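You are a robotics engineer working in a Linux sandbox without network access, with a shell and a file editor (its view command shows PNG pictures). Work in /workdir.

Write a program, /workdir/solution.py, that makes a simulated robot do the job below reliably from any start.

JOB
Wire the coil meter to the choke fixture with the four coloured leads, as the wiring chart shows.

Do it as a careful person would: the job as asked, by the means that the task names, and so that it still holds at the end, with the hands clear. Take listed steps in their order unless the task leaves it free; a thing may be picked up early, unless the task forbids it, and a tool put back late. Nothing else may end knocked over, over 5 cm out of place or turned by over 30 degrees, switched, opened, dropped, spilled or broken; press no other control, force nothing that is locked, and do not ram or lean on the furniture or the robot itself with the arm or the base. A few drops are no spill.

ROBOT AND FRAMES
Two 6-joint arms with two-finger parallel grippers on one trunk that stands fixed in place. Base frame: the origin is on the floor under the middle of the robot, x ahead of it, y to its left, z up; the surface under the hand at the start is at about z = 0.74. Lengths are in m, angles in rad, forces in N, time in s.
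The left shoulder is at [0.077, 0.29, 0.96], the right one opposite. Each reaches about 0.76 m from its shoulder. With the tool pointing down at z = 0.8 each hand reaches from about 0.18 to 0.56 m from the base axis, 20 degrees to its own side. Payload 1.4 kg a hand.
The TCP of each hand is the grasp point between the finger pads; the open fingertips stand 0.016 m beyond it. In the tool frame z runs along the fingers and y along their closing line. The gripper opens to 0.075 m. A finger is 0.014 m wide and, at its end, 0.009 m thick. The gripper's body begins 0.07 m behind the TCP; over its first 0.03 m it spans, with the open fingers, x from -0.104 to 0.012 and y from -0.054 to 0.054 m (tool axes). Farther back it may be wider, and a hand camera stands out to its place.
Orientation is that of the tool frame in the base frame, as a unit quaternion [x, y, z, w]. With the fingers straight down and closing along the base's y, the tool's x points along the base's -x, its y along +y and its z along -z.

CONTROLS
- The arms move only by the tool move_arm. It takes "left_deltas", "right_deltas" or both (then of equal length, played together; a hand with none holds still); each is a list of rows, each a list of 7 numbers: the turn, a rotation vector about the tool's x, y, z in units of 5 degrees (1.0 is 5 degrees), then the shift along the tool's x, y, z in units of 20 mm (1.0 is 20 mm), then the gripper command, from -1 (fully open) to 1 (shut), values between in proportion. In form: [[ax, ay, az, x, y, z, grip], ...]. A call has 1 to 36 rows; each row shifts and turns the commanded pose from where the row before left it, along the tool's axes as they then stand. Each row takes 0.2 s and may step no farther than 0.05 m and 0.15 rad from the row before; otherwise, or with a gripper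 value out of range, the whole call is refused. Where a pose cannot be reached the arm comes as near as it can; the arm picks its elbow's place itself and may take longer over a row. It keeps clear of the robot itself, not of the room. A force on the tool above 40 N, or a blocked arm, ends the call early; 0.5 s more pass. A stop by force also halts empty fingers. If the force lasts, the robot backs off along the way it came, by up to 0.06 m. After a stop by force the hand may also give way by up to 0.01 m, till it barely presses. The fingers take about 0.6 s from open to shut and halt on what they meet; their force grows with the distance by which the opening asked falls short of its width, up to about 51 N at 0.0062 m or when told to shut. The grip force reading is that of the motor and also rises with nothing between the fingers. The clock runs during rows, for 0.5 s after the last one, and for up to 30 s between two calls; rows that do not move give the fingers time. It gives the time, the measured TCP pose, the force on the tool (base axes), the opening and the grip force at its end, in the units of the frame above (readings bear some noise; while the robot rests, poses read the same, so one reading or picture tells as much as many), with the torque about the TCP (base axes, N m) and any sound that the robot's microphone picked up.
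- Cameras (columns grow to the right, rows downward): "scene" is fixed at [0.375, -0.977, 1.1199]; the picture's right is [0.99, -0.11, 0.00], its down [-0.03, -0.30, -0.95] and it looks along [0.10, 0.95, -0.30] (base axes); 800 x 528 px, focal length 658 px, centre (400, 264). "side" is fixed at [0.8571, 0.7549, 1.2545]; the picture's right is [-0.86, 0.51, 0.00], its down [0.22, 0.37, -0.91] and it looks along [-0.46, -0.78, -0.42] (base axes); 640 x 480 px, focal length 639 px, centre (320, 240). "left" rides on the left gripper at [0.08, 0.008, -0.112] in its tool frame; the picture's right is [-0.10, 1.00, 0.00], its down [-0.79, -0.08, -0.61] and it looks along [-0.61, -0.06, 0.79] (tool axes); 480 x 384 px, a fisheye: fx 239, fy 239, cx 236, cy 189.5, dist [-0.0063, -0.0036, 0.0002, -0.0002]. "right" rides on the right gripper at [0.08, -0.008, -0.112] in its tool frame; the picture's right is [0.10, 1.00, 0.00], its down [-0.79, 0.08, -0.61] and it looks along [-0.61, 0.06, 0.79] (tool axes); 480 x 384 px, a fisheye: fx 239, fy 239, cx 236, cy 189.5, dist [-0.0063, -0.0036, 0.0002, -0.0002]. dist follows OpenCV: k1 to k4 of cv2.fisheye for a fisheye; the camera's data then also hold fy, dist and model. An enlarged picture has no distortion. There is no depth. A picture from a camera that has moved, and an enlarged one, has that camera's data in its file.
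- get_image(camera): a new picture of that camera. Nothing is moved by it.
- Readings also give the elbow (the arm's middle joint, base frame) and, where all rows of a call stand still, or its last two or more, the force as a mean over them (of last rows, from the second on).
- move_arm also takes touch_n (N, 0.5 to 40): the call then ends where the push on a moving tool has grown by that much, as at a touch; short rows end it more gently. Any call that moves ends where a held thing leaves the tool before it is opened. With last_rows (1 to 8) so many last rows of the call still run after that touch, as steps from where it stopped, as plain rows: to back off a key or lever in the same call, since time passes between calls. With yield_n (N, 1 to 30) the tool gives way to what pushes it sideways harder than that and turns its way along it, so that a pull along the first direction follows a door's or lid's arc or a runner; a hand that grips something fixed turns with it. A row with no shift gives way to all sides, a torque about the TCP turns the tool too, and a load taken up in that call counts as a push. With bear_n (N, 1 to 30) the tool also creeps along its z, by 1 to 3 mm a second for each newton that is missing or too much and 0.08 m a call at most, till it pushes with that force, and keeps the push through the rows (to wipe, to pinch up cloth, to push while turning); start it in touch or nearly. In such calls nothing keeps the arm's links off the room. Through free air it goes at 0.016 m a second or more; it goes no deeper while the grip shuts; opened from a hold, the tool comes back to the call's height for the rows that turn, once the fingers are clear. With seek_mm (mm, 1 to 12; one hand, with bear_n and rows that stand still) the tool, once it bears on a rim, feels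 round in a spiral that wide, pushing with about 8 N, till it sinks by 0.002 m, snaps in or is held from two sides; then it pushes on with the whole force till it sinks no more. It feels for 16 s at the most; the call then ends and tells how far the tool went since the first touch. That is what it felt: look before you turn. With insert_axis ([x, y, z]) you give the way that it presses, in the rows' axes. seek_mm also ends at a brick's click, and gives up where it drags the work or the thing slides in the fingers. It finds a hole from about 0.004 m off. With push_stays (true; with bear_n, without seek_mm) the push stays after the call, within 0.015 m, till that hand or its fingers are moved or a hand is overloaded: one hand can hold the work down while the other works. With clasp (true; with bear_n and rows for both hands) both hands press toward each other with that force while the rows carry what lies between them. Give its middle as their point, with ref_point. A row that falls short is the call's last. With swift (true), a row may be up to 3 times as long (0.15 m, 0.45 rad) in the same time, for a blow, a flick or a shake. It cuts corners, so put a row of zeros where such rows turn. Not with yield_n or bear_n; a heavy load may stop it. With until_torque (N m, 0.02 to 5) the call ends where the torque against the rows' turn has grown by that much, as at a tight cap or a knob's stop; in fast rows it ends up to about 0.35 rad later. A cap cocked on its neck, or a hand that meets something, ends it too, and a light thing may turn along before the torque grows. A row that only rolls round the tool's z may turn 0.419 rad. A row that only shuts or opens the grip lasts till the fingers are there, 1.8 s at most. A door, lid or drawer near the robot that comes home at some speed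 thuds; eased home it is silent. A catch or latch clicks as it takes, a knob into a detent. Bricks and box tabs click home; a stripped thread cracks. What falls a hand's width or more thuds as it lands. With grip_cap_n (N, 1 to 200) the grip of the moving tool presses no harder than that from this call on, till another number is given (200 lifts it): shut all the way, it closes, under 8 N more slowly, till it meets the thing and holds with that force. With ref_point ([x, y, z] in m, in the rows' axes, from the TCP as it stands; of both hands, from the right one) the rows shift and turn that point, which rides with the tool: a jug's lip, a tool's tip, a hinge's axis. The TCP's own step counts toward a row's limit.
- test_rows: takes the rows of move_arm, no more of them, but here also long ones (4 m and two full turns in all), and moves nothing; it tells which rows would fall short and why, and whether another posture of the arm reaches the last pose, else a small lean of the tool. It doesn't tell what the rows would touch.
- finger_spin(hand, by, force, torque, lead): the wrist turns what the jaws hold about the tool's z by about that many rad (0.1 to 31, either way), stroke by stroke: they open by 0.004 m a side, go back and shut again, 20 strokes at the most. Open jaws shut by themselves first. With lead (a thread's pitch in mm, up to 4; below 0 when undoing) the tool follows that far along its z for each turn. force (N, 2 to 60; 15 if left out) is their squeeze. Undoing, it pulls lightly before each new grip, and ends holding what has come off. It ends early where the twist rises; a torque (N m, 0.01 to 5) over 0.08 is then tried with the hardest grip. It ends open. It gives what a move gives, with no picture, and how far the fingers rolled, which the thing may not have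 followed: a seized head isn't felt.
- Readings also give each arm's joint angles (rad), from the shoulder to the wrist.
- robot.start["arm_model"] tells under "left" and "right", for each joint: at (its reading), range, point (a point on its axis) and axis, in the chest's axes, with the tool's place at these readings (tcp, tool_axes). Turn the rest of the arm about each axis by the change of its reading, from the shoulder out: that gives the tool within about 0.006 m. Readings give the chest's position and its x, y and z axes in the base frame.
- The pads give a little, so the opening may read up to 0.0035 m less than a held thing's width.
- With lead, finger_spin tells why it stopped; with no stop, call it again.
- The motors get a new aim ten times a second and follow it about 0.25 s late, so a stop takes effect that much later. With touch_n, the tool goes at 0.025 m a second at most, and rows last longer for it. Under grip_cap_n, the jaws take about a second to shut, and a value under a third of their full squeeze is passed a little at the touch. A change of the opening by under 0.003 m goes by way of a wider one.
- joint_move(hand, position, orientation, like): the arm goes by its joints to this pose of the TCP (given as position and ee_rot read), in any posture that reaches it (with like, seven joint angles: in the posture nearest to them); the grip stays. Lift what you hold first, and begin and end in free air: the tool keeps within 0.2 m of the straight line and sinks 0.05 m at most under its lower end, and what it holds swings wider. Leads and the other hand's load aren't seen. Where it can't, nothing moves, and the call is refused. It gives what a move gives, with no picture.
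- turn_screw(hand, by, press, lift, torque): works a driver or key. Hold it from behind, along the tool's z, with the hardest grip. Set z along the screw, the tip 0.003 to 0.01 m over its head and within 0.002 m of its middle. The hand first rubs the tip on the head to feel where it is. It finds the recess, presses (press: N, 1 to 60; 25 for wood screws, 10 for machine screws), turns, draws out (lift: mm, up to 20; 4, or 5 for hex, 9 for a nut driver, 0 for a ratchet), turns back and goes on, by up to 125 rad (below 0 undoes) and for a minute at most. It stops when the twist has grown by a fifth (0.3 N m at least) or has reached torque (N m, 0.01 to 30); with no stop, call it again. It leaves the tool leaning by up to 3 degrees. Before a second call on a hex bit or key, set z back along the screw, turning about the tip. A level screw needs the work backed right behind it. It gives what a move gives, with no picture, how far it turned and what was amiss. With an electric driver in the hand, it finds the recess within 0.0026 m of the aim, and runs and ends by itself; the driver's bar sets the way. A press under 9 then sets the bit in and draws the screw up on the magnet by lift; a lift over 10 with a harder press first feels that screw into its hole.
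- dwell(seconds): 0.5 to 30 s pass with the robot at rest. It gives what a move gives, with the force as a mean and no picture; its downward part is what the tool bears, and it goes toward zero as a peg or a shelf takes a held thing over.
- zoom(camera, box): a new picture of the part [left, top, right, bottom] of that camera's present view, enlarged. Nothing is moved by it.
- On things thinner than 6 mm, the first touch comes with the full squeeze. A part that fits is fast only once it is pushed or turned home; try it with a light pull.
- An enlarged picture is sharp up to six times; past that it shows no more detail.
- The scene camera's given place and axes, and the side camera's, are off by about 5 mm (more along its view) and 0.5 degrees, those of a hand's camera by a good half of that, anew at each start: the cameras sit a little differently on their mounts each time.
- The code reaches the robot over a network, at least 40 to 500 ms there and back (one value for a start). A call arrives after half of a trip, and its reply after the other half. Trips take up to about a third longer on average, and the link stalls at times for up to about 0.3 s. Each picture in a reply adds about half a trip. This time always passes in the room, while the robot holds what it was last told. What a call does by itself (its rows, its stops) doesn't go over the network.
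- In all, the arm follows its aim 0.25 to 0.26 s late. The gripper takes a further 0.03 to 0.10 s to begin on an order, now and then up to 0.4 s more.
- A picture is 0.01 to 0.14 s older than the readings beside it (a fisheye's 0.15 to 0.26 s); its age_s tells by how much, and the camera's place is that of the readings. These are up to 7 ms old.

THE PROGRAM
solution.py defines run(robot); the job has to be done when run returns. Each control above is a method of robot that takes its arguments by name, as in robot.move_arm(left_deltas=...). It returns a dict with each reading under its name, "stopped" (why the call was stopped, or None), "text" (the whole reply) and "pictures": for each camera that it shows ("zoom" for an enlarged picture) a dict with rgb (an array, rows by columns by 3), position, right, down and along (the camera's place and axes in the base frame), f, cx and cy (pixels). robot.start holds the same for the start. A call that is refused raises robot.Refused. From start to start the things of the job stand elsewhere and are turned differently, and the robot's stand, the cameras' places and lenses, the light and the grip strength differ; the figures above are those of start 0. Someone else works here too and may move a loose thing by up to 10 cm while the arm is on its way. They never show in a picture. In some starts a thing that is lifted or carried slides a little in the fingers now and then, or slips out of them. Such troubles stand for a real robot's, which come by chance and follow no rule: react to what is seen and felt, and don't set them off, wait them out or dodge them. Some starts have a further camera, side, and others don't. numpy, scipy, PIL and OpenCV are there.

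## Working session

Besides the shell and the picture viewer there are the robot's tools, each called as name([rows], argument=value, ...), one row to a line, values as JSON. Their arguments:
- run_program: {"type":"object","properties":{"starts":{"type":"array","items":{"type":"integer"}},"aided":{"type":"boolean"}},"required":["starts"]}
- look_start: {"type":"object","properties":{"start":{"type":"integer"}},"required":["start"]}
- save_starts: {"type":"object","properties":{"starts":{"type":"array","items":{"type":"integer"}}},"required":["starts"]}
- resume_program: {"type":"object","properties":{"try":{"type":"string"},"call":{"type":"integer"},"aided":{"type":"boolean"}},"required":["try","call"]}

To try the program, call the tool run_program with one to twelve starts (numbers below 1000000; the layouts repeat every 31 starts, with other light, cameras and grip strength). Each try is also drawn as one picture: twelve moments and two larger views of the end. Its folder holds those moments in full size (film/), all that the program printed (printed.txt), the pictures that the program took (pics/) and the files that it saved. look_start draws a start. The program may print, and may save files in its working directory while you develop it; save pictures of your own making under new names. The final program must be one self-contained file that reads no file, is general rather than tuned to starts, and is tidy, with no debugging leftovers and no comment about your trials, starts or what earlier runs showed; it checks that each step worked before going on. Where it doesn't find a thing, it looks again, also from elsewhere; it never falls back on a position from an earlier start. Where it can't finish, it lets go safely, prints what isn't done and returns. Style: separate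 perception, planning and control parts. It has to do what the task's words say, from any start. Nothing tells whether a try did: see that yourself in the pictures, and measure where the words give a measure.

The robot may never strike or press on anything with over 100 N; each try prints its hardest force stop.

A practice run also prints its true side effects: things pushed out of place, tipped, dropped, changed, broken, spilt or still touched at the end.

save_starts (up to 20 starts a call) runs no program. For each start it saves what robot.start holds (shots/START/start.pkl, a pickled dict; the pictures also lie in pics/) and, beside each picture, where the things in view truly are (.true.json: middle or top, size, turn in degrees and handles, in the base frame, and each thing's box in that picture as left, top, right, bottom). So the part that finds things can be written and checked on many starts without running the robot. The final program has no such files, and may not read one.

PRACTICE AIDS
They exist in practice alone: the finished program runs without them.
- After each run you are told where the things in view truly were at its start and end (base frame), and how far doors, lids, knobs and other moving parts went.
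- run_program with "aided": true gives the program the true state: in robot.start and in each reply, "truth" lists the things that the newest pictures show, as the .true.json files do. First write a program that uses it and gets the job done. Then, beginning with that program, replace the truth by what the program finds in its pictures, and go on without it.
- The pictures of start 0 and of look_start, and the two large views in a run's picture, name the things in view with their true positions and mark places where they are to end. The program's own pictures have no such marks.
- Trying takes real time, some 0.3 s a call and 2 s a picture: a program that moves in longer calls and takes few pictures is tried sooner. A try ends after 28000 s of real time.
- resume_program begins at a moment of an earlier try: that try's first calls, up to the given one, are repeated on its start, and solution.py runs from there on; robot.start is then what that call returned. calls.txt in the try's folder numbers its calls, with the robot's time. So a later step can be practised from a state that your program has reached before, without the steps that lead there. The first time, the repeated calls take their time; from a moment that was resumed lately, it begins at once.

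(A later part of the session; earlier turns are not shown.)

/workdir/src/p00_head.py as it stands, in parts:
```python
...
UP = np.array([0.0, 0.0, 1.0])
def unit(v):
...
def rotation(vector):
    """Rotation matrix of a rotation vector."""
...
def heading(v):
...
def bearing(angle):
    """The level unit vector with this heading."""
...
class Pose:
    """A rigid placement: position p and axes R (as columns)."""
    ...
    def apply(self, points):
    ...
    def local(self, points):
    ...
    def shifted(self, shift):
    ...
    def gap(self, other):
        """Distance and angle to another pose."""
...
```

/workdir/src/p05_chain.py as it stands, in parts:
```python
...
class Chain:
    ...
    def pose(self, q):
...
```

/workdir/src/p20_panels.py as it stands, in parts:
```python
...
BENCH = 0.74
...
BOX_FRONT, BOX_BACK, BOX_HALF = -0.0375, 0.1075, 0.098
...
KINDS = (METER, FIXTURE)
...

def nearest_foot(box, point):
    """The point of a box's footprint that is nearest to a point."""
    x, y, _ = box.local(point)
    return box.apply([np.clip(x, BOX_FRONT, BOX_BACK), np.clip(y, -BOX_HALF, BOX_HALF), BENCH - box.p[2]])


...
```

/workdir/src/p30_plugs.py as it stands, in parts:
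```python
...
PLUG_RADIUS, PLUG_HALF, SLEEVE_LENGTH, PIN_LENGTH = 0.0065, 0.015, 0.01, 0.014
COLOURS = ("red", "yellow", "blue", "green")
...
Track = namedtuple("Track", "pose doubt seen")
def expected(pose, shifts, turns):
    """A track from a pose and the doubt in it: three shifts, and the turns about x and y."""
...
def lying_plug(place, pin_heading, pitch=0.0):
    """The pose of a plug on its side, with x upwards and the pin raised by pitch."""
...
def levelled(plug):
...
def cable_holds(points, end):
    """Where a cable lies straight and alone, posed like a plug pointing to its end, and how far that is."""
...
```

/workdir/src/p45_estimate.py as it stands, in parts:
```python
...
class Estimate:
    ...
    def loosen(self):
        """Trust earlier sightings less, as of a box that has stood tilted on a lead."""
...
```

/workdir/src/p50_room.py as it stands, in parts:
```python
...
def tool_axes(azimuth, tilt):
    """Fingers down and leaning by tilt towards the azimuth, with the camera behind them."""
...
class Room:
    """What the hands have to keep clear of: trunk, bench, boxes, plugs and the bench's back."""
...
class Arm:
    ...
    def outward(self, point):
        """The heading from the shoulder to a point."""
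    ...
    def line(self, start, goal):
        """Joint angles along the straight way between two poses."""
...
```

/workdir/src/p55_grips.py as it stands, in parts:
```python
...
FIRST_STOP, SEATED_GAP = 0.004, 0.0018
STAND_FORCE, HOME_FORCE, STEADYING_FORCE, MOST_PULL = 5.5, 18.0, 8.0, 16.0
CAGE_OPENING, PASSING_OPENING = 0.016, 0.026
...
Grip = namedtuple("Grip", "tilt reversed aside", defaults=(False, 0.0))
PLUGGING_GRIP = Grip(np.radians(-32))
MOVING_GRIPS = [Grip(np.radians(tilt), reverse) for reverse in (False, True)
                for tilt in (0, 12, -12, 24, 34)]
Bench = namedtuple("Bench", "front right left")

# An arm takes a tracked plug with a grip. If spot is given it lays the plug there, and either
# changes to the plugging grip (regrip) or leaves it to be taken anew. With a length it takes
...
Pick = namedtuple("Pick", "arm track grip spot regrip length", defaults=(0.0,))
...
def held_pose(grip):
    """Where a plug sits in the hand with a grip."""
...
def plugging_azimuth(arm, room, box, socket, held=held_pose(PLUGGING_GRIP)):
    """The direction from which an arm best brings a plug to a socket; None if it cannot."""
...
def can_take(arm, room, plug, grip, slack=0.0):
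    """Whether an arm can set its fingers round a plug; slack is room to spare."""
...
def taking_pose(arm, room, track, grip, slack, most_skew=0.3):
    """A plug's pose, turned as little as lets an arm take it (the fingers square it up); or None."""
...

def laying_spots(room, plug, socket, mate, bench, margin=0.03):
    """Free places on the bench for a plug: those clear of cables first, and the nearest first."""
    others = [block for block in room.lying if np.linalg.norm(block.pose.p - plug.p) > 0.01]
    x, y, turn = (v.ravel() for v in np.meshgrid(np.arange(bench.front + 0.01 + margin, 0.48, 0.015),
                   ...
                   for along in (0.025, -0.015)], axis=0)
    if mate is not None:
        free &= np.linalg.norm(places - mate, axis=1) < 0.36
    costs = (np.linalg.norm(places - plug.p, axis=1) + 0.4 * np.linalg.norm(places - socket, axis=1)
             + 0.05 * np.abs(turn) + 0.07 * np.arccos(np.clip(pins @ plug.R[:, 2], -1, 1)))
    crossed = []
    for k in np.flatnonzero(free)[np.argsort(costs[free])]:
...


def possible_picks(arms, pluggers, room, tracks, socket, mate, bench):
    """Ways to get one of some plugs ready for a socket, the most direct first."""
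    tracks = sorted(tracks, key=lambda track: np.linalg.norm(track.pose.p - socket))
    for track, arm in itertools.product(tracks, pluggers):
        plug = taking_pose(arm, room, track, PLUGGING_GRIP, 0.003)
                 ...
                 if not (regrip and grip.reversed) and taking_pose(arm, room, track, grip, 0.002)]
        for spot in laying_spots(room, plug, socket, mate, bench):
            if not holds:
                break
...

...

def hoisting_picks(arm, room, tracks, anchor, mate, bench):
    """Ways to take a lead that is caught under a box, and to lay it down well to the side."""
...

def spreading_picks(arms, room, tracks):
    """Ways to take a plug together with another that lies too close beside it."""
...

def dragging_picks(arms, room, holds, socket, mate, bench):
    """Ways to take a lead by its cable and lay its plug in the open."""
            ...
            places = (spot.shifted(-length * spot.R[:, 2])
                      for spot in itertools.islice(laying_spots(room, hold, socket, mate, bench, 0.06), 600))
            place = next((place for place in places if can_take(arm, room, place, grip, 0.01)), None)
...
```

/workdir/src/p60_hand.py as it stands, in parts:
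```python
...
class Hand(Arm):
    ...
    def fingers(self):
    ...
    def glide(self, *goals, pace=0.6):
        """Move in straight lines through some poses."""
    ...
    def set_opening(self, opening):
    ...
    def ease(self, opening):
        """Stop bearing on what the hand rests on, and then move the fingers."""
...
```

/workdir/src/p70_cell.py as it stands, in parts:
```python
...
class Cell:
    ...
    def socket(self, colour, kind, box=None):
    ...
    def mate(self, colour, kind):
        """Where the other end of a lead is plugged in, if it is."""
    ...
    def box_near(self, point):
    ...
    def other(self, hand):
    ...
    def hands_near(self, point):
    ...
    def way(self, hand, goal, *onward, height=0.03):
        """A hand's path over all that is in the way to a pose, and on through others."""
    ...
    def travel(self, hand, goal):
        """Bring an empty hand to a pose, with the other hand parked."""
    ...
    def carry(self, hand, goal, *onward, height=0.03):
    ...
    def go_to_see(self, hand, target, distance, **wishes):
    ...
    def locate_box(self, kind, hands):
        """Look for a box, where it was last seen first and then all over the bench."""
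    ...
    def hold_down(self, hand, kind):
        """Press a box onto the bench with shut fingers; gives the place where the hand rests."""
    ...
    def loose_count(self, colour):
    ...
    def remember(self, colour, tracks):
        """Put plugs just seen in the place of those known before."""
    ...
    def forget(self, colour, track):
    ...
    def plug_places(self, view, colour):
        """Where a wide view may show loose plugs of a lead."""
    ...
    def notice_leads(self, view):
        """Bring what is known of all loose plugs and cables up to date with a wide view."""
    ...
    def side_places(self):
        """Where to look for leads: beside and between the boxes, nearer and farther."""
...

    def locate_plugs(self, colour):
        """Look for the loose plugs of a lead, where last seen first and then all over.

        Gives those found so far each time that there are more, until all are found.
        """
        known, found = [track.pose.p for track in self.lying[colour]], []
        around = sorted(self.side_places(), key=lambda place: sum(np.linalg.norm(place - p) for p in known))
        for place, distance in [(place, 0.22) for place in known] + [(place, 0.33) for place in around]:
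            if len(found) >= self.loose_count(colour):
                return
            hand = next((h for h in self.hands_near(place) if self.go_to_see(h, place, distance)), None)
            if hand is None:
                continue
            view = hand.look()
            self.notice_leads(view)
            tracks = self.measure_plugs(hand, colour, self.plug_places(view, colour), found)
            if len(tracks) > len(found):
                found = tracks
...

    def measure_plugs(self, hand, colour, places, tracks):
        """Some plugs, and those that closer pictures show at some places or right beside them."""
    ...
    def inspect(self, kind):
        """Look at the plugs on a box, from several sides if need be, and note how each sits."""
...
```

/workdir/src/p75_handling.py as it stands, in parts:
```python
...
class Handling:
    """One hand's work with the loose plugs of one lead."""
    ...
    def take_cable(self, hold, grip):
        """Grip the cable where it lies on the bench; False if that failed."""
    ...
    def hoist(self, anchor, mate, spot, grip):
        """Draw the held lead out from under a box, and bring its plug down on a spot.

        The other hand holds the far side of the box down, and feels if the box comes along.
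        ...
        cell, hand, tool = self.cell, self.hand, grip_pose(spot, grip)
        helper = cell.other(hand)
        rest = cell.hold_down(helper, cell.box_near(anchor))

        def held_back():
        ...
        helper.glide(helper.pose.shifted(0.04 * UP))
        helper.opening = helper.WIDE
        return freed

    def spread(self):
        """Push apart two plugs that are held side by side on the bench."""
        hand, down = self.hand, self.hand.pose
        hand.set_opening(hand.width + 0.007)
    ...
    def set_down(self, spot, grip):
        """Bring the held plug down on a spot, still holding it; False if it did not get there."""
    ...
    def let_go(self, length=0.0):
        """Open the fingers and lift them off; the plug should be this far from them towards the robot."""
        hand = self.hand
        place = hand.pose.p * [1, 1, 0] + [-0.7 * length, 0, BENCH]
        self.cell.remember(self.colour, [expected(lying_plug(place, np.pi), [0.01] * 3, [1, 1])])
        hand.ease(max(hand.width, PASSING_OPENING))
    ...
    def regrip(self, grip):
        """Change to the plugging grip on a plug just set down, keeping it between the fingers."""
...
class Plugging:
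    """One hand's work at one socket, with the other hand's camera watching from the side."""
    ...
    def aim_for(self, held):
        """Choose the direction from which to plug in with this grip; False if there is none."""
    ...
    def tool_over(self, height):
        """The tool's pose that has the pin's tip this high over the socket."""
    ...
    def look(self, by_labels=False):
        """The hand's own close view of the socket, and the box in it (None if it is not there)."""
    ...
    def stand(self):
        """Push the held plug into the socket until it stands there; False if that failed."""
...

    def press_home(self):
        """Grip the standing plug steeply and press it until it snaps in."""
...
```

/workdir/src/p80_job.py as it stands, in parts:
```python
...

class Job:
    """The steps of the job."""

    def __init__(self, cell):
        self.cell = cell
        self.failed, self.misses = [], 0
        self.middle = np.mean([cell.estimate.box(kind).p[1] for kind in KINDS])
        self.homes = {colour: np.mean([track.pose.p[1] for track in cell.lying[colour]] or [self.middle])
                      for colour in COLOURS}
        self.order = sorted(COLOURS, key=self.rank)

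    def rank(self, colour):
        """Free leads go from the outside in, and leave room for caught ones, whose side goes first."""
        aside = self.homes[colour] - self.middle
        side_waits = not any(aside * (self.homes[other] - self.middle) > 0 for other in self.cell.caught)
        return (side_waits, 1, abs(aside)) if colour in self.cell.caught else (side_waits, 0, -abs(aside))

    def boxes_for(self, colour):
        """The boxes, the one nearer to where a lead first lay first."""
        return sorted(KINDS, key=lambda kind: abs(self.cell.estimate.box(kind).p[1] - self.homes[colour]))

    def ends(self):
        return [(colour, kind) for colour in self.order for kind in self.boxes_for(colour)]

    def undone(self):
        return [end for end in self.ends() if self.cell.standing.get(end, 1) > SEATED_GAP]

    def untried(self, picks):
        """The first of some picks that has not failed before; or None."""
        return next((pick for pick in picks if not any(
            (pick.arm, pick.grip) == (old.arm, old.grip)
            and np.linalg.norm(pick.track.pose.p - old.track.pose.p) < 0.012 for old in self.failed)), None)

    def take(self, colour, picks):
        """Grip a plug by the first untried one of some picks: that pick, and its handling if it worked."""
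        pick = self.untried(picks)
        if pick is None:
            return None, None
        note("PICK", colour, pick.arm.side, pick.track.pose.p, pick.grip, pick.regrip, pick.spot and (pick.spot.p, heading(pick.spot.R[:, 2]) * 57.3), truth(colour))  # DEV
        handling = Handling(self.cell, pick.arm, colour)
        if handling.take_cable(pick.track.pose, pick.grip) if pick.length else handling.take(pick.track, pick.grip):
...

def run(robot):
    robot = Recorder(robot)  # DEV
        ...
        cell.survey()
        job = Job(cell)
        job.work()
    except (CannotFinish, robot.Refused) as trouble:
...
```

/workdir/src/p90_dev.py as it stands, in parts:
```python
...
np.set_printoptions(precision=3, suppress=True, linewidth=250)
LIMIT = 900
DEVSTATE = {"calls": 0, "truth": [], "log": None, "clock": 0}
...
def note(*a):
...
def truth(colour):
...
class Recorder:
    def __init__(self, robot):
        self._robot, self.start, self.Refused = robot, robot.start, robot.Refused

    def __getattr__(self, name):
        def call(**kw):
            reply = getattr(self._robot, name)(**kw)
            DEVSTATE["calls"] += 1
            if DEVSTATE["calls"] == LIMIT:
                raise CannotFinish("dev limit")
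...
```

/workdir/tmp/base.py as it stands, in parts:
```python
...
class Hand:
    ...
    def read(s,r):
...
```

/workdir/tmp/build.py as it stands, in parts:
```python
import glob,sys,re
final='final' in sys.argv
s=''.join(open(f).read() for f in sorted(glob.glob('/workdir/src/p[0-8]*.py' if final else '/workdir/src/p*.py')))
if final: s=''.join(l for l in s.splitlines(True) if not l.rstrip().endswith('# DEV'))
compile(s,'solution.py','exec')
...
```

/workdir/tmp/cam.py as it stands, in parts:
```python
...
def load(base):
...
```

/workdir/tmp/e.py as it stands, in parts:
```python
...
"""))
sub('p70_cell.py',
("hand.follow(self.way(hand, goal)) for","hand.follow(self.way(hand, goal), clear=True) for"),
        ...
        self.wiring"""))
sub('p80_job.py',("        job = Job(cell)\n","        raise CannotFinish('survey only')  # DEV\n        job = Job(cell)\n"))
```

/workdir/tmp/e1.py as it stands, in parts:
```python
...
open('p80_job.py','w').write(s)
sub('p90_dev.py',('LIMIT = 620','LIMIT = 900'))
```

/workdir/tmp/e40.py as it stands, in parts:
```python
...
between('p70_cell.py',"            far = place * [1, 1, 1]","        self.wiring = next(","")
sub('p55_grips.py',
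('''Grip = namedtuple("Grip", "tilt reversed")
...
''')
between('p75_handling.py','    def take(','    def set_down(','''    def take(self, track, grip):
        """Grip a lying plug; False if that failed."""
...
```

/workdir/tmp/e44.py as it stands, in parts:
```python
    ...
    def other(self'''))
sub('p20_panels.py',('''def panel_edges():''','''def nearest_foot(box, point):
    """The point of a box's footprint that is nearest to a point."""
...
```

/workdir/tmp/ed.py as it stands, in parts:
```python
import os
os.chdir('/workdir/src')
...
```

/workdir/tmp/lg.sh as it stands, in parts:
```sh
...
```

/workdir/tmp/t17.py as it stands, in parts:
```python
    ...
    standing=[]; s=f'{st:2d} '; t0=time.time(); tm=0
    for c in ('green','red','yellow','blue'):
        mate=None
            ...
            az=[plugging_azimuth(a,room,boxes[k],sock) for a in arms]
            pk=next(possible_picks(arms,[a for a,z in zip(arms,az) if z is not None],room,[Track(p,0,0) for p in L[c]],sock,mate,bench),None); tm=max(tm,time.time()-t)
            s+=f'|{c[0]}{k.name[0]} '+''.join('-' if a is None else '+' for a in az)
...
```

```bash
cd /workdir/tmp; cat > e7.py <<'E'
from ed import *
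sub('p55_grips.py',
('''# An arm takes a tracked plug''','''# What bears on where a loose plug is laid: its socket, the socket that has the lead's other end
# (or None), the points of its cable, the poses that have not helped so far, and the bench.
Errand = namedtuple("Errand", "socket mate cable used bench")

# An arm takes a tracked plug'''),
('''def laying_spots(room, plug, socket, mate, bench, margin=0.03):
    """Free places on the bench for a plug: those clear of cables first, and the nearest first."""
''','''def in_the_open(arms, room, track):
    """Whether a plug lies on the bench where some arm could take it, but for other plugs."""
    room = copy.copy(room)
    room.lying = []
    return track.pose.p[2] < BENCH + 0.02 and any(
        taking_pose(arm, room, track, grip, 0.004) for grip, arm in itertools.product(MOVING_GRIPS, arms))


def laying_spots(room, errand, plug, margin=0.03):
    """Free places on the bench for a plug: those clear of cables first, and the nearest first.

    The cable is springy, so the plug should keep its heading or else point away from it.
    """
    def turns_from(direction):
        return np.arccos(np.clip(np.sum(pins * unit(direction * [1, 1, 0]), axis=1), -1, 1))

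    bench = errand.bench
'''),
('''    if mate is not None:
        free &= np.linalg.norm(places - mate, axis=1) < 0.36
    costs = (np.linalg.norm(places - plug.p, axis=1) + 0.4 * np.linalg.norm(places - socket, axis=1)
             + 0.05 * np.abs(turn) + 0.07 * np.arccos(np.clip(pins @ plug.R[:, 2], -1, 1)))
''','''    if errand.mate is not None:
        free &= np.linalg.norm(places - errand.mate, axis=1) < 0.36
    for used in errand.used:
        free &= (np.linalg.norm(places - used.p, axis=1) > 0.055) | (turns_from(used.R[:, 2]) > 0.6)
    cable = np.vstack([plug.apply([0, 0, -0.1]), errand.cable[np.linalg.norm(errand.cable - plug.p, axis=1) < 0.2]])
    costs = (np.linalg.norm(places - plug.p, axis=1) + 0.4 * np.linalg.norm(places - errand.socket, axis=1)
             + 0.05 * np.abs(turn) + 0.07 * turns_from(plug.R[:, 2]) + 0.06 * turns_from(places - cable.mean(axis=0)))
'''),
('''def possible_picks(arms, pluggers, room, tracks, socket, mate, bench):''','''def possible_picks(arms, pluggers, room, errand, tracks):'''),
('''np.linalg.norm(track.pose.p - socket))
    for track, arm in itertools.product(tracks, pluggers):''','''np.linalg.norm(track.pose.p - errand.socket))
    for track, arm in itertools.product(tracks, pluggers):'''),
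('''laying_spots(room, plug, socket, mate, bench):
            if not holds''','''laying_spots(room, errand, plug):
            if not holds'''),
('''def dragging_picks(arms, room, holds, socket, mate, bench):''','''def dragging_picks(arms, room, errand, holds):'''),
('''laying_spots(room, hold, socket, mate, bench, 0.06)''','''laying_spots(room, errand, hold, 0.06)'''),
('''STAND_FORCE, HOME_FORCE, STEADYING_FORCE, MOST_PULL = 5.5, 18.0, 8.0, 16.0''','''STAND_FORCE, HOME_FORCE, UNPLUG_FORCE, STEADYING_FORCE, MOST_PULL = 5.5, 18.0, 11.0, 8.0, 16.0'''),
)
between('p55_grips.py','def hoisting_picks','def spreading_picks','''def side_spot(arm, room, errand, grip):
    """A spot well beside the boxes, on an arm's side, at which to lay a whole lead out; or None."""
    edge = max(arm.sign * block.pose.p[1] for block in room.boxes) + BOX_HALF
    aim = lying_plug([0.36, arm.sign * (edge + 0.28), BENCH], np.pi)
    spots = laying_spots(room, errand._replace(socket=aim.p, cable=np.zeros((0, 3)), used=[]), aim)
    return next((spot for spot in itertools.islice(spots, 1500)
                 if all(can_take(arm, room, spot, each, 0.01) for each in (grip, PLUGGING_GRIP))), None)


def hoisting_picks(arms, room, errand, tracks):
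    """Ways to take a lead by one of some plugs in order to hoist it."""
    grips = sorted(MOVING_GRIPS, key=lambda grip: (grip.reversed, abs(grip.tilt - 0.33)))
    for arm, track, grip in itertools.product(arms, tracks, grips):
        spot = taking_pose(arm, room, track, grip, 0.003) and side_spot(arm, room, errand, grip)
        if spot:
            yield Pick(arm, track, grip, spot, False)


def hoisting_path(arm, start, anchor, mate, onward):
    """Joint angles that raise a lead over the anchor, where it leaves a box, and lay it out again.

    Pulled straight up, the lead takes the box's weight off itself and does not drag it along.
    The wrist rolls so that the pull cannot swivel the plug in the fingers.
    """
    offset = (anchor - start.p) * [1, 1, 0]
    places = [anchor - 0.025 * unit(offset) + rise * UP for rise in (0.14, 0.25, 0.35, 0.45, 0.6)]
    places += [np.array([x, onward[-1].p[1] - inside * arm.sign, BENCH + rise])
               for x, inside, rise in ((0.37, 0.08, 0.6), (0.5, 0.05, 0.25))]
    poses = [start, start.shifted(0.3 * offset + 0.07 * UP)]
    for place in places:
        roll = rotation(arm.sign * min(5 * (place[2] - BENCH - 0.14), 1.5) * UP)
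        leans = (Pose(place, tool_axes(arm.outward(place), tilt) @ roll) for tilt in np.arange(0.4, 1.9, 0.1))
        if mate is None or np.linalg.norm(place - mate) < 0.47:
            poses += itertools.islice(filter(arm.reaches, leans), 1)
    return [q for a, b in itertools.pairwise([*poses, *onward]) for q in arm.line(a, b)]


''')
between('p70_cell.py','    def locate_plugs','    def measure_plugs','''    def locate_plugs(self, colour):
        """The loose plugs of a lead, looked for where last seen first and then all over."""
        known, found = [track.pose.p for track in self.lying[colour]], []
        around = sorted(self.side_places(), key=lambda place: sum(np.linalg.norm(place - p) for p in known))
        for count, place in enumerate(known + around, -len(known)):
            if len(found) >= self.loose_count(colour) or (found and count >= 2):
                break
            distance = 0.22 if count < 0 else 0.33
            hand = next((h for h in self.hands_near(place) if self.go_to_see(h, place, distance)), None)
            if hand:
                view = hand.look()
                self.notice_leads(view)
                found = self.measure_plugs(hand, colour, self.plug_places(view, colour), found)
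                self.remember(colour, found)
        return found

''')
sub('p75_handling.py',
('''        helper.opening = helper.WIDE
        return freed
''','''        helper.opening = helper.WIDE
        self.let_go()
        cell.estimate.loosen()
        cell.locate_box(kind, [hand])
        return freed
'''),
('''        """Draw the held lead out from under a box, and bring its plug down on a spot.
''','''        """Draw the held lead out from under or beside a box, and lay its plug on a spot.
'''),
('''        helper = cell.other(hand)
        rest = cell.hold_down(helper, cell.box_near(anchor))
''','''        helper, kind = cell.other(hand), cell.box_near(anchor)
        rest = cell.hold_down(helper, kind)
'''),
('''    def press_home(self):''','''    def come_to(self):
        """Bring the open hand before the plug that stands in the socket; False if it cannot get there."""
        if not self.aim_for(held_pose(PLUGGING_GRIP)):
            return False
        self.hand.opening = PASSING_OPENING
        self.cell.travel(self.hand, self.tool_over(0.01).shifted(-0.03 * bearing(self.azimuth)))
        return self.look(by_labels=True)[1] is not None

    def pull_out(self):
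        """Grip the plug in the socket and draw it out; False if the hand does not get it."""
        hand = self.hand
        for _ in range(3):
            hand.glide(self.tool_over(FIRST_STOP - PIN_LENGTH))
            self.look()
            if hand.pose.gap(self.tool_over(FIRST_STOP - PIN_LENGTH))[0] < 0.002:
                break
        hand.set_opening(0)
        level, out = hand.pose.p[2], False
        for force in UNPLUG_FORCE * np.array([1, 1.2, 1.4]):
            if hand.holds_plug and not out:
                hand.press(self.socket, [(-0.002, -0.5 * force), (-0.004, -force)], hand.pose.p[2] - level - 0.022)
                out = hand.pose.p[2] > level + 0.013
                note("PULL", force, (hand.pose.p[2] - level) * 1e3, hand.force, hand.width)  # DEV
        if not (out and hand.holds_plug):
            hand.ease(PASSING_OPENING)
            hand.glide(hand.pose.shifted(0.015 * UP - 0.035 * bearing(self.azimuth)))
            self.cell.inspect(self.kind)
            return False
        del self.cell.standing[self.colour, self.kind]
        hand.glide(hand.pose.shifted(0.03 * UP))
        return True

    def press_home(self):'''))
between('p80_job.py','class Job:','def run(robot)','''class Job:
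    """The steps of the job."""

    def __init__(self, cell):
        self.cell = cell
        self.failed, self.used, self.misses = [], [], 0
        self.middle = np.mean([cell.estimate.box(kind).p[1] for kind in KINDS])
        self.homes = {colour: np.mean([track.pose.p[1] for track in cell.lying[colour]] or [self.middle])
                      for colour in COLOURS}
        self.order = sorted(COLOURS, key=self.rank)

    def rank(self, colour):
        """Free leads go from the outside in, and leave room for caught ones, whose side goes first."""
        aside = self.homes[colour] - self.middle
        side_waits = not any(aside * (self.homes[other] - self.middle) > 0 for other in self.cell.caught)
        return (side_waits, 1, abs(aside)) if colour in self.cell.caught else (side_waits, 0, -abs(aside))

    def boxes_for(self, colour):
        """The boxes, the one nearer to where a lead first lay first."""
        return sorted(KINDS, key=lambda kind: abs(self.cell.estimate.box(kind).p[1] - self.homes[colour]))

    def hands_for(self, colour):
        """The hands, the one on the side where a lead first lay first."""
        return sorted(self.cell.hands, key=lambda hand: hand.sign * (self.middle - self.homes[colour]))

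    def undone(self):
        return [(colour, kind) for colour in self.order for kind in self.boxes_for(colour)
                if self.cell.standing.get((colour, kind), 1) > SEATED_GAP]

    def errand(self, colour, kind):
        cell = self.cell
        return Errand(cell.socket(colour, kind), cell.mate(colour, kind), cell.cables[colour], self.used, cell.bench)

    def untried(self, picks):
        """The first of some picks that has not failed before; or None."""
        return next((pick for pick in picks if not any(
            (pick.arm, pick.grip) == (old.arm, old.grip)
            and np.linalg.norm(pick.track.pose.p - old.track.pose.p) < 0.012 for old in self.failed)), None)

    def take(self, colour, picks):
        """Grip a plug by the first untried one of some picks: that pick, and its handling if it worked."""
        pick = self.untried(picks)
        if pick is None:
            return None, None
        note("PICK", colour, pick.arm.side, pick.track.pose.p, heading(pick.track.pose.R[:, 2]) * 57.3, round(pick.grip.tilt * 57.3), "rev" * pick.grip.reversed, "regrip" * pick.regrip, pick.spot and (pick.spot.p, heading(pick.spot.R[:, 2]) * 57.3), truth(colour))  # DEV
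        handling = Handling(self.cell, pick.arm, colour)
        if handling.take_cable(pick.track.pose, pick.grip) if pick.length else handling.take(pick.track, pick.grip):
            self.misses = 0
            return pick, handling
        self.failed.append(pick)
        self.misses += 1
        return pick, None

    def draw_out(self, colour, kind, tracks):
        """Lift a lead clear of what holds it, and lay it out in the open; False if there is no way to try."""
        cell, errand, anchor = self.cell, self.errand(colour, kind), self.cell.caught.get(colour)
        note("DRAW", colour, anchor)  # DEV
        if anchor is not None:
            tracks = sorted(tracks, key=lambda track: abs(levelled(track.pose).local(anchor)[1]))
        pick, handling = self.take(colour, hoisting_picks(self.hands_for(colour), cell.room(colour), errand, tracks))
        if handling:
            anchor = on_bench(pick.track.pose.p) if anchor is None else anchor
            if handling.hoist(anchor, errand.mate, pick.spot, pick.grip):
                cell.caught.pop(colour, None)
            elif pick.arm.snagged:
                self.failed.append(pick)
        return pick is not None

    def unplug(self, colour, kind):
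        """Pull a lead's one plugged end out again, and lay the lead out in the open."""
        cell = self.cell
        note("UNPLUG", colour, kind.name, truth(colour))  # DEV
        for hand in self.hands_for(colour):
            plugging = Plugging(cell, hand, colour, kind)
            spot = side_spot(hand, cell.room(colour), self.errand(colour, kind), PLUGGING_GRIP)
            if spot and plugging.come_to():
                if plugging.pull_out():
                    anchor = cell.caught.pop(colour, on_bench(hand.pose.p))
                    Handling(cell, hand, colour).hoist(anchor, None, spot, PLUGGING_GRIP)
                return

    def drag(self, colour, kind):
        """Bring a plug that cannot be taken into the open by its cable."""
        cell = self.cell
        for track in cell.lying[colour]:
            place = track.pose.apply([0, 0, -0.06])
            hand = next((h for h in cell.hands_near(place) if cell.go_to_see(h, place, 0.3)), None)
            if hand:
                cell.notice_leads(hand.look())
            note("DRAG", colour, track.pose.p, [(h.p, w) for h, w in cable_holds(cell.cables[colour], track.pose.p)])  # DEV
            pick, handling = self.take(colour, dragging_picks(
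                cell.hands_near(place), cell.room(colour), self.errand(colour, kind),
                cable_holds(cell.cables[colour], track.pose.p)))
            if handling:
                cell.forget(colour, track)
                return handling.drag(pick.spot, pick.grip, pick.length)

    def spread(self, colour, _, tracks):
        """Push a plug and its close neighbour apart; False if there is no way to try."""
        note("SPREAD", colour)  # DEV
        pick, handling = self.take(colour, spreading_picks(self.cell.hands, self.cell.room(colour), tracks))
        if handling:
            handling.spread()
            handling.let_go()
        return pick is not None

    def plug_in(self, handling, kind):
        """Plug in a plug held with the plugging grip, or else lay it down in a new way."""
        cell, hand, colour = self.cell, handling.hand, handling.colour
        plugging, origin = Plugging(cell, hand, colour, kind), levelled(hand.pose @ handling.held)
        self.used.append(origin)
        if not (plugging.aim_for(handling.held) and cell.carry(hand, plugging.tool_over(0.035))):
            handling.let_go()
        elif plugging.stand():
            hand.set_opening(PASSING_OPENING)
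            plugging.press_home()
        else:
            hand.glide(hand.pose.shifted(0.03 * UP))
            room = cell.room(colour)
            spots = laying_spots(room, self.errand(colour, kind), origin)
            handling.set_down(next((spot for spot in spots if can_take(hand, room, spot, PLUGGING_GRIP, 0.008)),
                                   origin), PLUGGING_GRIP)
            handling.let_go()
            cell.locate_box(kind, [hand])

    def bring(self, colour, kind, tracks):
        """Take a loose plug to its socket on a box, or a step towards that; False if there is no way to try."""
        cell, errand = self.cell, self.errand(colour, kind)
        room, box = cell.room(colour), cell.estimate.box(kind)
        pluggers = [hand for hand in cell.hands if plugging_azimuth(hand, room, box, errand.socket) is not None]
        pick, handling = self.take(colour, possible_picks(cell.hands, pluggers, room, errand, tracks))
        if handling:
            pick.arm.snagged = False
            self.used += [pick.spot] if pick.spot else []
            if pick.spot and not (handling.set_down(pick.spot, pick.grip) and pick.regrip):
                handling.let_go()
            elif pick.spot is None or handling.regrip(pick.grip):
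                self.plug_in(handling, kind)
            else:
                self.failed.append(pick._replace(track=expected(pick.spot, [0] * 3, [0, 0])))
            if pick.arm.snagged:
                culprit = cell.estimate.box(cell.box_near(pick.track.pose.p))
                cell.caught[colour] = nearest_foot(culprit, pick.track.pose.apply([0, 0, -0.1]))
        return pick is not None

    def connect(self, colour, kind):
        """Bring a loose end of a lead into its socket on a box; False if that did not come about.

        The first end goes in only once the second lies where it can be taken afterwards.
        """
        cell = self.cell
        self.failed, self.used, self.misses = [], [], 0
        for count in range(8):
            if (colour, kind) in cell.standing:
                break
            tracks, steps = cell.locate_plugs(colour), [self.bring, self.spread]
            open_ends = sum(in_the_open(cell.hands, cell.room(colour), track) for track in tracks)
            note("END", colour, kind.name, len(tracks), open_ends)  # DEV
            if colour in cell.caught or (count < 3 and cell.loose_count(colour) == 2 > open_ends):
                steps.insert(0, self.draw_out)
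            if self.misses == 2:
                steps.insert(0, self.spread)
            if not any(step(colour, kind, tracks) for step in steps):
                break
        note("NOPICK", colour, kind.name, truth(colour)) if (colour, kind) not in self.cell.standing else 0  # DEV
        return (colour, kind) in cell.standing

    def wire(self, colour):
        """Bring both ends of a lead into their sockets; where that fails, lay it out and begin again."""
        cell, kinds = self.cell, self.boxes_for(colour)
        for count in range(3):
            plugged = [kind for kind in kinds if (colour, kind) in cell.standing]
            if count and plugged:
                self.unplug(colour, plugged[0])
            elif count and not self.draw_out(colour, kinds[0], cell.locate_plugs(colour)):
                self.drag(colour, kinds[0])
            if all(self.connect(colour, kind) for kind in kinds):
                return

    def press_again(self, colour, kind):
        """Go back to a plug that stands in its socket but is not home."""
        for hand in self.cell.hands_near(self.cell.socket(colour, kind)):
            plugging = Plugging(self.cell, hand, colour, kind)
            if plugging.come_to():
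                return plugging.press_home()

    def work(self):
        """Plug everything in and inspect it, and go over what is amiss again."""
        for _ in range(4):
            for colour, kind in self.undone():
                if (colour, kind) in self.cell.standing:
                    self.press_again(colour, kind)
            for colour in self.order:
                self.wire(colour)
            for kind in KINDS:
                self.cell.inspect(kind)
            if not self.undone():
                return


''')
sub('p20_panels.py',('''def nearest_foot(box, point):''','''def on_bench(point):
    return np.array([point[0], point[1], BENCH])


def nearest_foot(box, point):'''),
('''    return box.apply([np.clip(x, BOX_FRONT, BOX_BACK), np.clip(y, -BOX_HALF, BOX_HALF), BENCH - box.p[2]])''','''    return on_bench(box.apply([np.clip(x, BOX_FRONT, BOX_BACK), np.clip(y, -BOX_HALF, BOX_HALF), 0]))'''))
sub('p75_handling.py',('''        place = hand.pose.p * [1, 1, 0] + [-0.7 * length, 0, BENCH]
''','''        place = on_bench(hand.pose.p) - [0.7 * length, 0, 0]
'''))
sub('p80_job.py',('''        job = Job(cell)
''','''        resumed(cell, robot)  # DEV
        job = Job(cell)
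        dev_job(job)  # DEV
'''))
sub('p90_dev.py',('LIMIT = 900','LIMIT = 1300\nRESUME = 51\nSTOP_AFTER = None'),
('''robot, robot.start, robot.Refused
''','''robot, robot.start, robot.Refused
        self.resumed = "arm_model" not in robot.start or robot.start.get("clock", 0) > 3
        if self.resumed:
            saved = pickle.load(open(f"/workdir/shots/{RESUME}/start.pkl", "rb"))
            self.start = {**saved, **robot.dwell(seconds=0.5)}
            self.start["pictures"] = {**saved["pictures"], **{side: robot.get_image(camera=side)["pictures"][side] for side in ("left", "right")}}
'''))
open('p90_dev.py','a').write('''

def resumed(cell, robot):
    if robot.resumed:
        for kind in KINDS:
            for colour in COLOURS:
                cell.standing[colour, kind] = 0.004
            cell.inspect(kind)
        for colour in COLOURS:
            if cell.loose_count(colour) < 2:
                cell.caught.pop(colour, None)
            cell.remember(colour, [])
        note("standing", [(c, k.name) for c, k in cell.standing])


def dev_job(job):
    if job.cell.robot.resumed:
        job.homes = {"red": -0.3, "green": -0.4, "blue": 0.3, "yellow": 0.4}
        job.order = ["blue"]
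''')
E
python e7.py; python build.py
sed -e 's/room,\[Track(p,0,0) for p in L\[c\]\],sock,mate,bench)/room,Errand(sock,mate,np.zeros((0,3)),[],bench),[Track(p,0,0) for p in L[c]])/' t17.py > t43.py
python - <<'E'
s=open('/workdir/tmp/t43.py').read()
s=s.replace("    for c in ('green'","    room=Room(boxes); s+=''.join('.' if in_the_open(arms,room,Track(p,0,0)) else c[0] for c in COLOURS for p in L[c])\n    t1=time.time(); s+=' '+' '.join('%.2f'%(lambda q:q.p[1]-m[1] if q else 9)(side_spot(a,room,Errand(m,None,np.zeros((0,3)),[],Bench(m[0]-.215,m[1]-.63,m[1]+.4)),g)) for a in arms for g in (PLUGGING_GRIP,Grip(0,True)))+' %.1fs'%(time.time()-t1)\n    for c in ('green'")
open('/workdir/tmp/t43.py','w').write(s)
E
time python t43.py
```

```text
2578 lines
 0 ........ 0.39 0.39 -0.60 -0.63 0.2s|gf ++ Rw14|gm ++ Rw14|rf ++ Rw140>16,-1|rm ++ Rw100>9,-1|ym ++ Lw14|yf ++ Lw6|bm ++ Lw9|bf ++ Lw40>4,18 0.3s
 1 ........ 0.39 0.39 -0.60 -0.60 0.1s|gf ++ Rw14|gm ++ Rw14|rf ++ Rw150>9,2|rm ++ Rw100>5,2|ym ++ Lw140>8,11|yf ++ Lw60>7,-4|bm ++ Lw912>11,0|bf ++ Lw30>9,0 0.4s
 2 ........ 0.39 0.39 -0.60 -0.63 0.1s|gf ++ Rw17|gm ++ Rw7|rf ++ Rw14-12>2,-10|rm ++ L!w1524>9,80|ym ++ Lw15|yf ++ Lw4|bm ++ Lw9|bf ++ Lw3 2.4s
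 3 ........ 0.36 0.39 -0.60 -0.60 0.1s|gf ++ Rw14|gm ++ Rw12|rf ++ Rw15|rm ++ Rw10|ym ++ Lw120>6,4|yf ++ Lw90>5,-11|bm ++ Lw90>12,-8|bf ++ Lw90>8,-8 0.4s
 4 ........ 0.36 0.39 -0.60 -0.60 0.1s|gf ++ Rw9|gm ++ Rw130>8,-5|rf ++ Rw10|rm ++ Rw100>4,-8|ym ++ Lw12|yf ++ Lw6|bm ++ Lw912>10,-6|bf ++ Lw70>2,9 0.2s
 5 ........ 0.36 0.39 -0.60 -0.60 0.1s|gf ++ Rw12|gm ++ Rw12|rf ++ Rw12|rm ++ Rw100>5,0|ym ++ Lw12|yf ++ Lw8|bm ++ Lw9|bf ++ Lw70>1,40 0.3s
 6 ........ 0.36 0.39 -0.60 -0.63 0.1s|gf -+ Rw120>6,3|gm ++ Rw120>4,18|rf ++ Rw120>7,-1|rm ++ Rw100>9,-16|ym ++ Lw120>9,-1|yf ++ Lw90>6,-21|bm ++ Lw9|bf ++ Lw9 0.2s
 7 ........ 0.36 0.39 -0.60 -0.60 0.1s|gf ++ Rw12|gm ++ Rw12|rf ++ Rw110>11,-16|rm ++ Rw100>9,-16|ym ++ Lw12|yf ++ Lw7|bm ++ Lw912>12,7|bf ++ Lw312>9,7 0.4s
 8 ........ 0.36 0.39 -0.60 -0.63 0.1s|gf -+ Rw120>7,13|gm ++ Rw130>10,9|rf ++ Rw12|rm ++ Rw10|ym ++ Lw120>12,12|yf ++ Lw90>9,27|bm ++ Lw9|bf ++ Lw11 0.2s
 9 ........ 0.39 0.39 -0.60 -0.60 0.1s|gf ++ Rw120>8,5|gm ++ Rw130>7,5|rf ++ Rw120>8,-13|rm ++ Rw100>4,-14|ym ++ Lw13|yf ++ Lw6|bm ++ Lw9|bf ++ Lw3 0.2s
10 ........ 0.39 0.39 -0.60 -0.60 0.1s|gf ++ Rw12|gm ++ Rw12|rf ++ Rw12|rm ++ Rw6|ym ++ Lw15|yf ++ Lw6|bm ++ Lw8|bf ++ Lw8-12>5,8 0.2s
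11 ......gg 0.36 0.39 -0.60 -0.60 0.1s|gf ++ Rw15|gm ++ Rw6|rf ++ Rw130>9,-10|rm +- Lw120>19,-25|ym ++ Lw15|yf ++ Lw9|bm ++ Lw6|bf ++ Lw9 0.5s
12 ........ 0.39 0.39 -0.60 -0.60 0.2s|gf ++ Rw120>7,20|gm ++ Rw140>7,20|rf ++ Rw12|rm ++ Rw10|ym ++ Lw140>12,-3|yf ++ Lw80>10,-3|bm ++ Lw9|bf ++ Lw60>3,25 0.3s
13 ........ 0.39 0.39 -0.60 -0.60 0.1s|gf -+ Rw120>14,7|gm ++ Rw130>7,21|rf ++ Rw150>15,4|rm ++ Rw100>11,1|ym ++ Lw130>8,4|yf ++ Lw40>8,4|bm ++ Lw90>9,6|bf ++ Lw60>2,21 0.4s
14 ........ 0.39 0.39 -0.60 -0.60 0.1s|gf ++ Rw12|gm ++ Rw13|rf ++ Rw12|rm ++ Rw8|ym ++ Lw150>12,-3|yf ++ Lw90>10,-18|bm ++ Lw912>7,-27|bf ++ Lw912>6,33 0.8s
15 ........ 0.39 0.39 -0.60 -0.63 0.1s|gf ++ Rw12|gm ++ Rw13|rf ++ Rw12|rm ++ Rw80>5,0|ym ++ Lw15|yf ++ Lw9|bm ++ Lw90>4,-38|bf ++ Lw80>4,37 0.5s
16 ........ 0.39 0.39 -0.60 -0.63 0.1s|gf ++ Rw15|gm ++ Rw10|rf ++ Rw14|rm ++ Rw8|ym ++ Lw120>8,-17|yf ++ Lw90>9,-2|bm ++ Lw912>9,11|bf ++ Lw80>5,12 0.4s
17 ........ 0.39 0.39 -0.60 -0.60 0.2s|gf -+ Rw120>7,-2|gm ++ Rw120>5,13|rf ++ Rw120>14,-6|rm ++ Rw110>13,-6|ym ++ Lw120>15,7|yf ++ Lw80>15,7|bm ++ Lw912>10,22|bf -+ Rw1012>8,-53 0.5s
18 ........ 0.39 0.39 -0.60 -0.63 0.1s|gf ++ Rw12|gm ++ Rw14|rf ++ Rw12|rm ++ Rw10|ym ++ Lw14|yf ++ Lw7|bm ++ Lw90>14,15|bf ++ Lw60>9,30 0.5s
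19 ........ 0.36 0.36 -0.63 -0.63 0.1s|gf ++ Rw120>6,23|gm ++ Rw120>9,23|rf ++ Rw11|rm +- Lw924>28,-65|ym +- Lw90>4,-38|yf ++ Lw60>5,-38|bm +- Lw612>7,-34|bf ++ Lw912>13,-4 0.6s
20 ........ 0.36 0.39 -0.60 -0.60 0.2s|gf ++ Rw12|gm ++ Rw14|rf ++ Rw150>1,-38|rm ++ Rw100>4,-38|ym ++ Lw140>7,-6|yf ++ Lw40>5,-6|bm ++ Lw9|bf ++ Lw30>5,13 0.3s
21 ........ 0.39 0.39 -0.63 -0.63 0.1s|gf ++ Rw15|gm ++ Rw7|rf ++ Rw13|rm ++ Rw3|ym ++ Lw150>7,-18|yf ++ Lw70>5,-18|bm ++ Lw9|bf ++ Lw40>1,28 0.2s
22 ........ 0.36 0.39 -0.60 -0.60 0.2s|gf ++ Rw16|gm ++ Rw6|rf ++ Rw100>8,-33|rm +- R!w1-12>16,12|ym ++ Lw15|yf ++ Lw7|bm ++ Lw6|bf ++ Lw40>4,29 0.8s
23 ........ 0.39 0.39 -0.60 -0.63 0.2s|gf ++ Rw130>7,-21|gm ++ Rw100>8,-6|rf ++ Rw13|rm +- Lw1112>26,-53|ym +- Lw120>4,-13|yf ++ Lw90>0,-28|bm ++ Lw60>13,0|bf ++ Lw90>1,45 1.0s
24 ........ 0.39 0.39 -0.60 -0.63 0.2s|gf ++ Rw12|gm ++ Rw100>1,-34|rf ++ Lw140>4,39|rm +- Lw110>1,54|ym +- Lw12|yf ++ Lw60>6,-6|bm ++ Lw60>4,59|bf ++ Lw90>1,29 0.5s
25 ........ 0.36 0.39 -0.60 -0.63 0.1s|gf ++ Rw12|gm ++ Rw12|rf ++ Rw12|rm ++ Rw11|ym ++ Lw12|yf ++ Lw6|bm ++ Lw9|bf ++ Lw70>1,27 0.2s
26 ........ 0.36 0.39 -0.60 -0.63 0.2s|gf -+ Rw90>14,9|gm ++ Rw130>10,14|rf ++ Rw120>6,-18|rm ++ Rw100>8,-2|ym ++ Lw12|yf ++ Lw90>4,-0|bm ++ Lw912>15,7|bf -+ L!w30>26,-53 1.0s
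27 ........ 0.39 0.39 -0.60 -0.63 0.1s|gf ++ Rw15|gm ++ Rw10|rf ++ Rw15|rm ++ Rw8|ym ++ Lw12|yf ++ Lw9|bm ++ Lw90>14,3|bf ++ Lw80>8,-12 0.3s
28 ........ 0.39 0.39 -0.60 -0.63 0.1s|gf ++ Rw14|gm ++ Rw10|rf ++ Rw12|rm +- Lw1224>27,-28|ym +- Lw120>13,-4|yf ++ Lw90>10,-18|bm ++ Lw60>11,-0|bf ++ Lw80>3,15 0.6s
29 ........ 0.36 0.39 -0.60 -0.60 0.1s|gf ++ Rw120>9,8|gm ++ Rw120>9,-7|rf ++ Rw130>12,-14|rm ++ Rw100>5,-29|ym ++ Lw120>4,2|yf ++ Lw90>5,2|bm ++ Lw90>14,5|bf ++ Lw90>14,5 0.6s
30 ........ 0.39 0.39 -0.60 -0.63 0.1s|gf ++ Rw12|gm ++ Rw13|rf ++ Rw120>10,-13|rm ++ Rw80>7,-20|ym ++ Lw15|yf ++ Lw8|bm ++ Lw90>3,-23|bf ++ Lw60>4,37 0.5s
134
real	0m56.067s
user	0m54.833s
sys	0m0.280s
```

```bash
cd /workdir/tmp; cat > e8.py <<'E'
from ed import *
sub('p55_grips.py',('''        taking_pose(arm, room, track, grip, 0.004) for grip, arm in itertools.product(MOVING_GRIPS, arms))''',
'''        taking_pose(arm, room, track, grip, 0.003) for grip in [*MOVING_GRIPS, PLUGGING_GRIP] for arm in arms)'''))
E
python e8.py; python build.py; sed -n 420,428p ../runs/026_start51/calls.txt | cut -c1-100
```

```text
2578 lines
420 623.3 s move_arm
421 623.4 s get_image
422 626.2 s move_arm
423 628.6 s move_arm
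424 628.6 s get_image
425 631.4 s move_arm
426 634.0 s move_arm
427 634.1 s get_image
428 634.4 s zoom
```

resume_program(try="026_start51", call=424, aided=true)

```text
start 51: the program ran to its end; ended at 1135 s after 283 calls; force stops 0; side effects: none; picture: runs/028_start51/film.png
truly, at the start (base frame, m): red lead middle [0.419, -0.263, 0.743]; red plug middle [0.285, -0.339, 0.746], turned -52.0 degrees; red plug middle [0.313, -0.374, 0.746], turned -52.0 degrees; yellow lead middle [0.543, 0.386, 0.743]; yellow plug middle [0.389, 0.393, 0.746], turned -84.0 degrees; yellow plug middle [0.393, 0.349, 0.746], turned -84.0 degrees; blue lead middle [0.47, 0.172, 0.743]; blue plug middle [0.326, 0.228, 0.746], turned -103.0 degrees; blue plug middle [0.316, 0.185, 0.746], turned -103.0 degrees; green lead middle [0.477, -0.453, 0.743]; green plug middle [0.324, -0.437, 0.746], turned -88.0 degrees; green plug middle [0.326, -0.481, 0.746], turned -88.0 degrees; choke fixture middle [0.415, -0.165, 0.772], turned -94.0 degrees; coil meter middle [0.488, 0.065, 0.794], turned -90.0 degrees
truly, at the end (base frame, m): red lead middle [0.419, -0.263, 0.743]; red plug middle [0.285, -0.339, 0.747], turned -52.0 degrees; red plug middle [0.313, -0.374, 0.747], turned -52.0 degrees; yellow lead middle [0.505, -0.01, 0.843]; yellow plug middle [0.386, -0.09, 0.786], turned -174.0 degrees; yellow plug middle [0.474, 0.133, 0.801], turned -109.0 degrees; blue lead middle [0.442, -0.114, 0.836]; blue plug middle [0.465, 0.061, 0.8], turned 87.0 degrees; blue plug middle [0.378, -0.198, 0.787], turned 14.0 degrees; green lead middle [0.471, -0.116, 0.806]; green plug middle [0.375, -0.234, 0.787], turned -90.0 degrees; green plug middle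 [0.461, 0.026, 0.8], turned 9.0 degrees
cpu 57
```

```bash
cd /workdir; W=175 tmp/lg.sh 028_start51 0 1000 " (PICK|SNAG|caught|standing|END|DRAW|DRAG|CABLE|SPREAD|NOPICK|UNPLUG|PULL|HOLD|DONE|TUG) "; ls runs/028_start51; ls runs/028_start51/pics | wc -l; head -3 runs/028_start51/calls.txt
```

```text
#38 706s caught {'blue': array([0.448, 0.18 , 0.74 ]), 'red': array([ 0.392, -0.256,  0.74 ]), 'yellow': array([0.468, 0.02 , 0.74 ]), 'green': array([ 0.4  , -0.216,  0.74 ])
#73 810s standing ((yellow meter) (green meter) (yellow fixture) (green fixture))
#76 814s END blue meter 2 2
#76 814s DRAW blue [0.448 0.180 0.740]
#76 814s PICK blue left [0.420 0.191 0.746] 29.3 -12   ([0.350 0.433 0.746] 180.0) [0.455 0.252 0.747] -44.0 90) ([0.421 0.184 0.749] -59.0 98))
#87 833s TUG 2.2 [0.417 0.188 0.757] [-0.7 0.1 1.8] 11.4
#87 833s SNAG 2.2 [0.417 0.188 0.757]
#98 851s END blue meter 2 2
#98 851s DRAW blue [0.448 0.180 0.740]
#98 851s PICK blue left [0.425 0.190 0.747] 31.0 -12   ([0.350 0.433 0.746] 180.0) [0.456 0.249 0.747] -47.0 90) ([0.422 0.184 0.749] -54.0 100))
#106 866s END blue meter 2 2
#106 866s DRAW blue [0.448 0.180 0.740]
#106 866s PICK blue left [0.456 0.256 0.747] 44.2 12   ([0.350 0.433 0.746] 180.0) [0.456 0.249 0.747] -47.0 90) ([0.422 0.184 0.749] -54.0 100))
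#118 888s HOLD right [0.443 0.016 0.804] [0.448 0.019 0.819] [-2.2 0.6 10.3] 0.073
#119 889s TUG 2.7 [0.455 0.241 0.806] [-0.5 -0.3 -1.3] 10.8
#120 893s TUG 3.8 [0.451 0.211 0.866] [1.100 0.300 -0.900] 10.7
#121 895s TUG 4.7 [0.449 0.207 0.921] [0.200 0.800 0.100] 10.7
#122 897s TUG 2.9 [0.452 0.207 0.981] [1.2 -2.3 1.4] 10.7
#123 899s TUG 3.4 [0.451 0.206 1.041] [-1.7 0.5 -0.8] 10.7
#124 900s TUG 5.4 [0.453 0.206 1.095] [-1 0.200 -0.400] 10.7
#125 902s TUG 2.0 [0.450 0.205 1.163] [1.3 -0.6 0.4] 10.7
#126 904s TUG 3.9 [0.451 0.205 1.216] [-0.400 -0.600 -0.900] 10.7
#127 906s TUG 4.4 [0.449 0.208 1.278] [-0.400 0.700 -1] 10.7
#128 907s TUG 5.5 [0.5 0.2 1.3] [-0.8 1.2 -1.9] 10.7
#129 909s TUG 6.2 [0.4 0.3 1.3] [-0.300 -1.100 -0.200] 10.7
#130 910s TUG 6.8 [0.4 0.3 1.3] [0.400 0 1.100] 10.7
#131 912s TUG 6.9 [0.4 0.4 1.3] [0.4 -0.3 1.4] 10.7
#132 913s TUG 5.5 [0.394 0.363 1.265] [0.6 -0.2 1.6] 10.7
#133 915s TUG 6.0 [0.411 0.367 1.216] [-0.8 -0.1 1.3] 10.7
#134 916s TUG 5.5 [0.431 0.369 1.162] [2.4 -0.1 3.2] 10.7
#135 918s TUG 4.9 [0.453 0.375 1.108] [-0.800 -0.300 0.900] 10.7
#136 919s TUG 4.5 [0.478 0.379 1.040] [-0.600 -0.400 -1.200] 10.7
#137 921s TUG 3.2 [0.500 0.382 0.987] [-1.8 -1.0 -0.4] 10.7
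#138 922s TUG 2.6 [0.482 0.396 0.934] [1.3 0.8 0.8] 10.7
#139 924s TUG 3.3 [0.463 0.409 0.881] [0.800 -0.200 0.300] 10.7
#140 926s TUG 3.0 [0.444 0.424 0.827] [1.100 0.200 -0.700] 10.7
#141 927s TUG 6.0 [0.407 0.430 0.780] [-0.200 0.900 0] 10.7
#142 929s TUG 5.9 [0.350 0.430 0.762] [1.1 0.1 1.3] 10.7
#153 947s END blue meter 2 2
#153 947s PICK blue left [0.362 0.430 0.745] 160.8 -32   None [0.360 0.419 0.747] 70.0 90) ([0.490 0.300 0.747] 121.0 90))
#195 1010s DONE blue meter -0.571 [0.465 0.061 0.800] 87.0 0) ([0.491 0.262 0.747] 42.0 90))
#199 1016s END blue fixture 1 1
#199 1016s PICK blue left [0.496 0.271 0.746] 132.8 12  regrip ([0.440 0.373 0.746] 135.0) [0.465 0.061 0.800] 87.0 0) ([0.491 0.262 0.747] 42.0 90))
#273 1116s DONE blue fixture -0.733 [0.465 0.061 0.800] 87.0 0) ([0.378 -0.198 0.787] 14.0 0))
calls.txt
film
film.png
log.txt
pics
printed.txt
solution.py
views.pkl
204
1 0.1 s zoom
2 0.8 s get_image
3 1.8 s zoom
```

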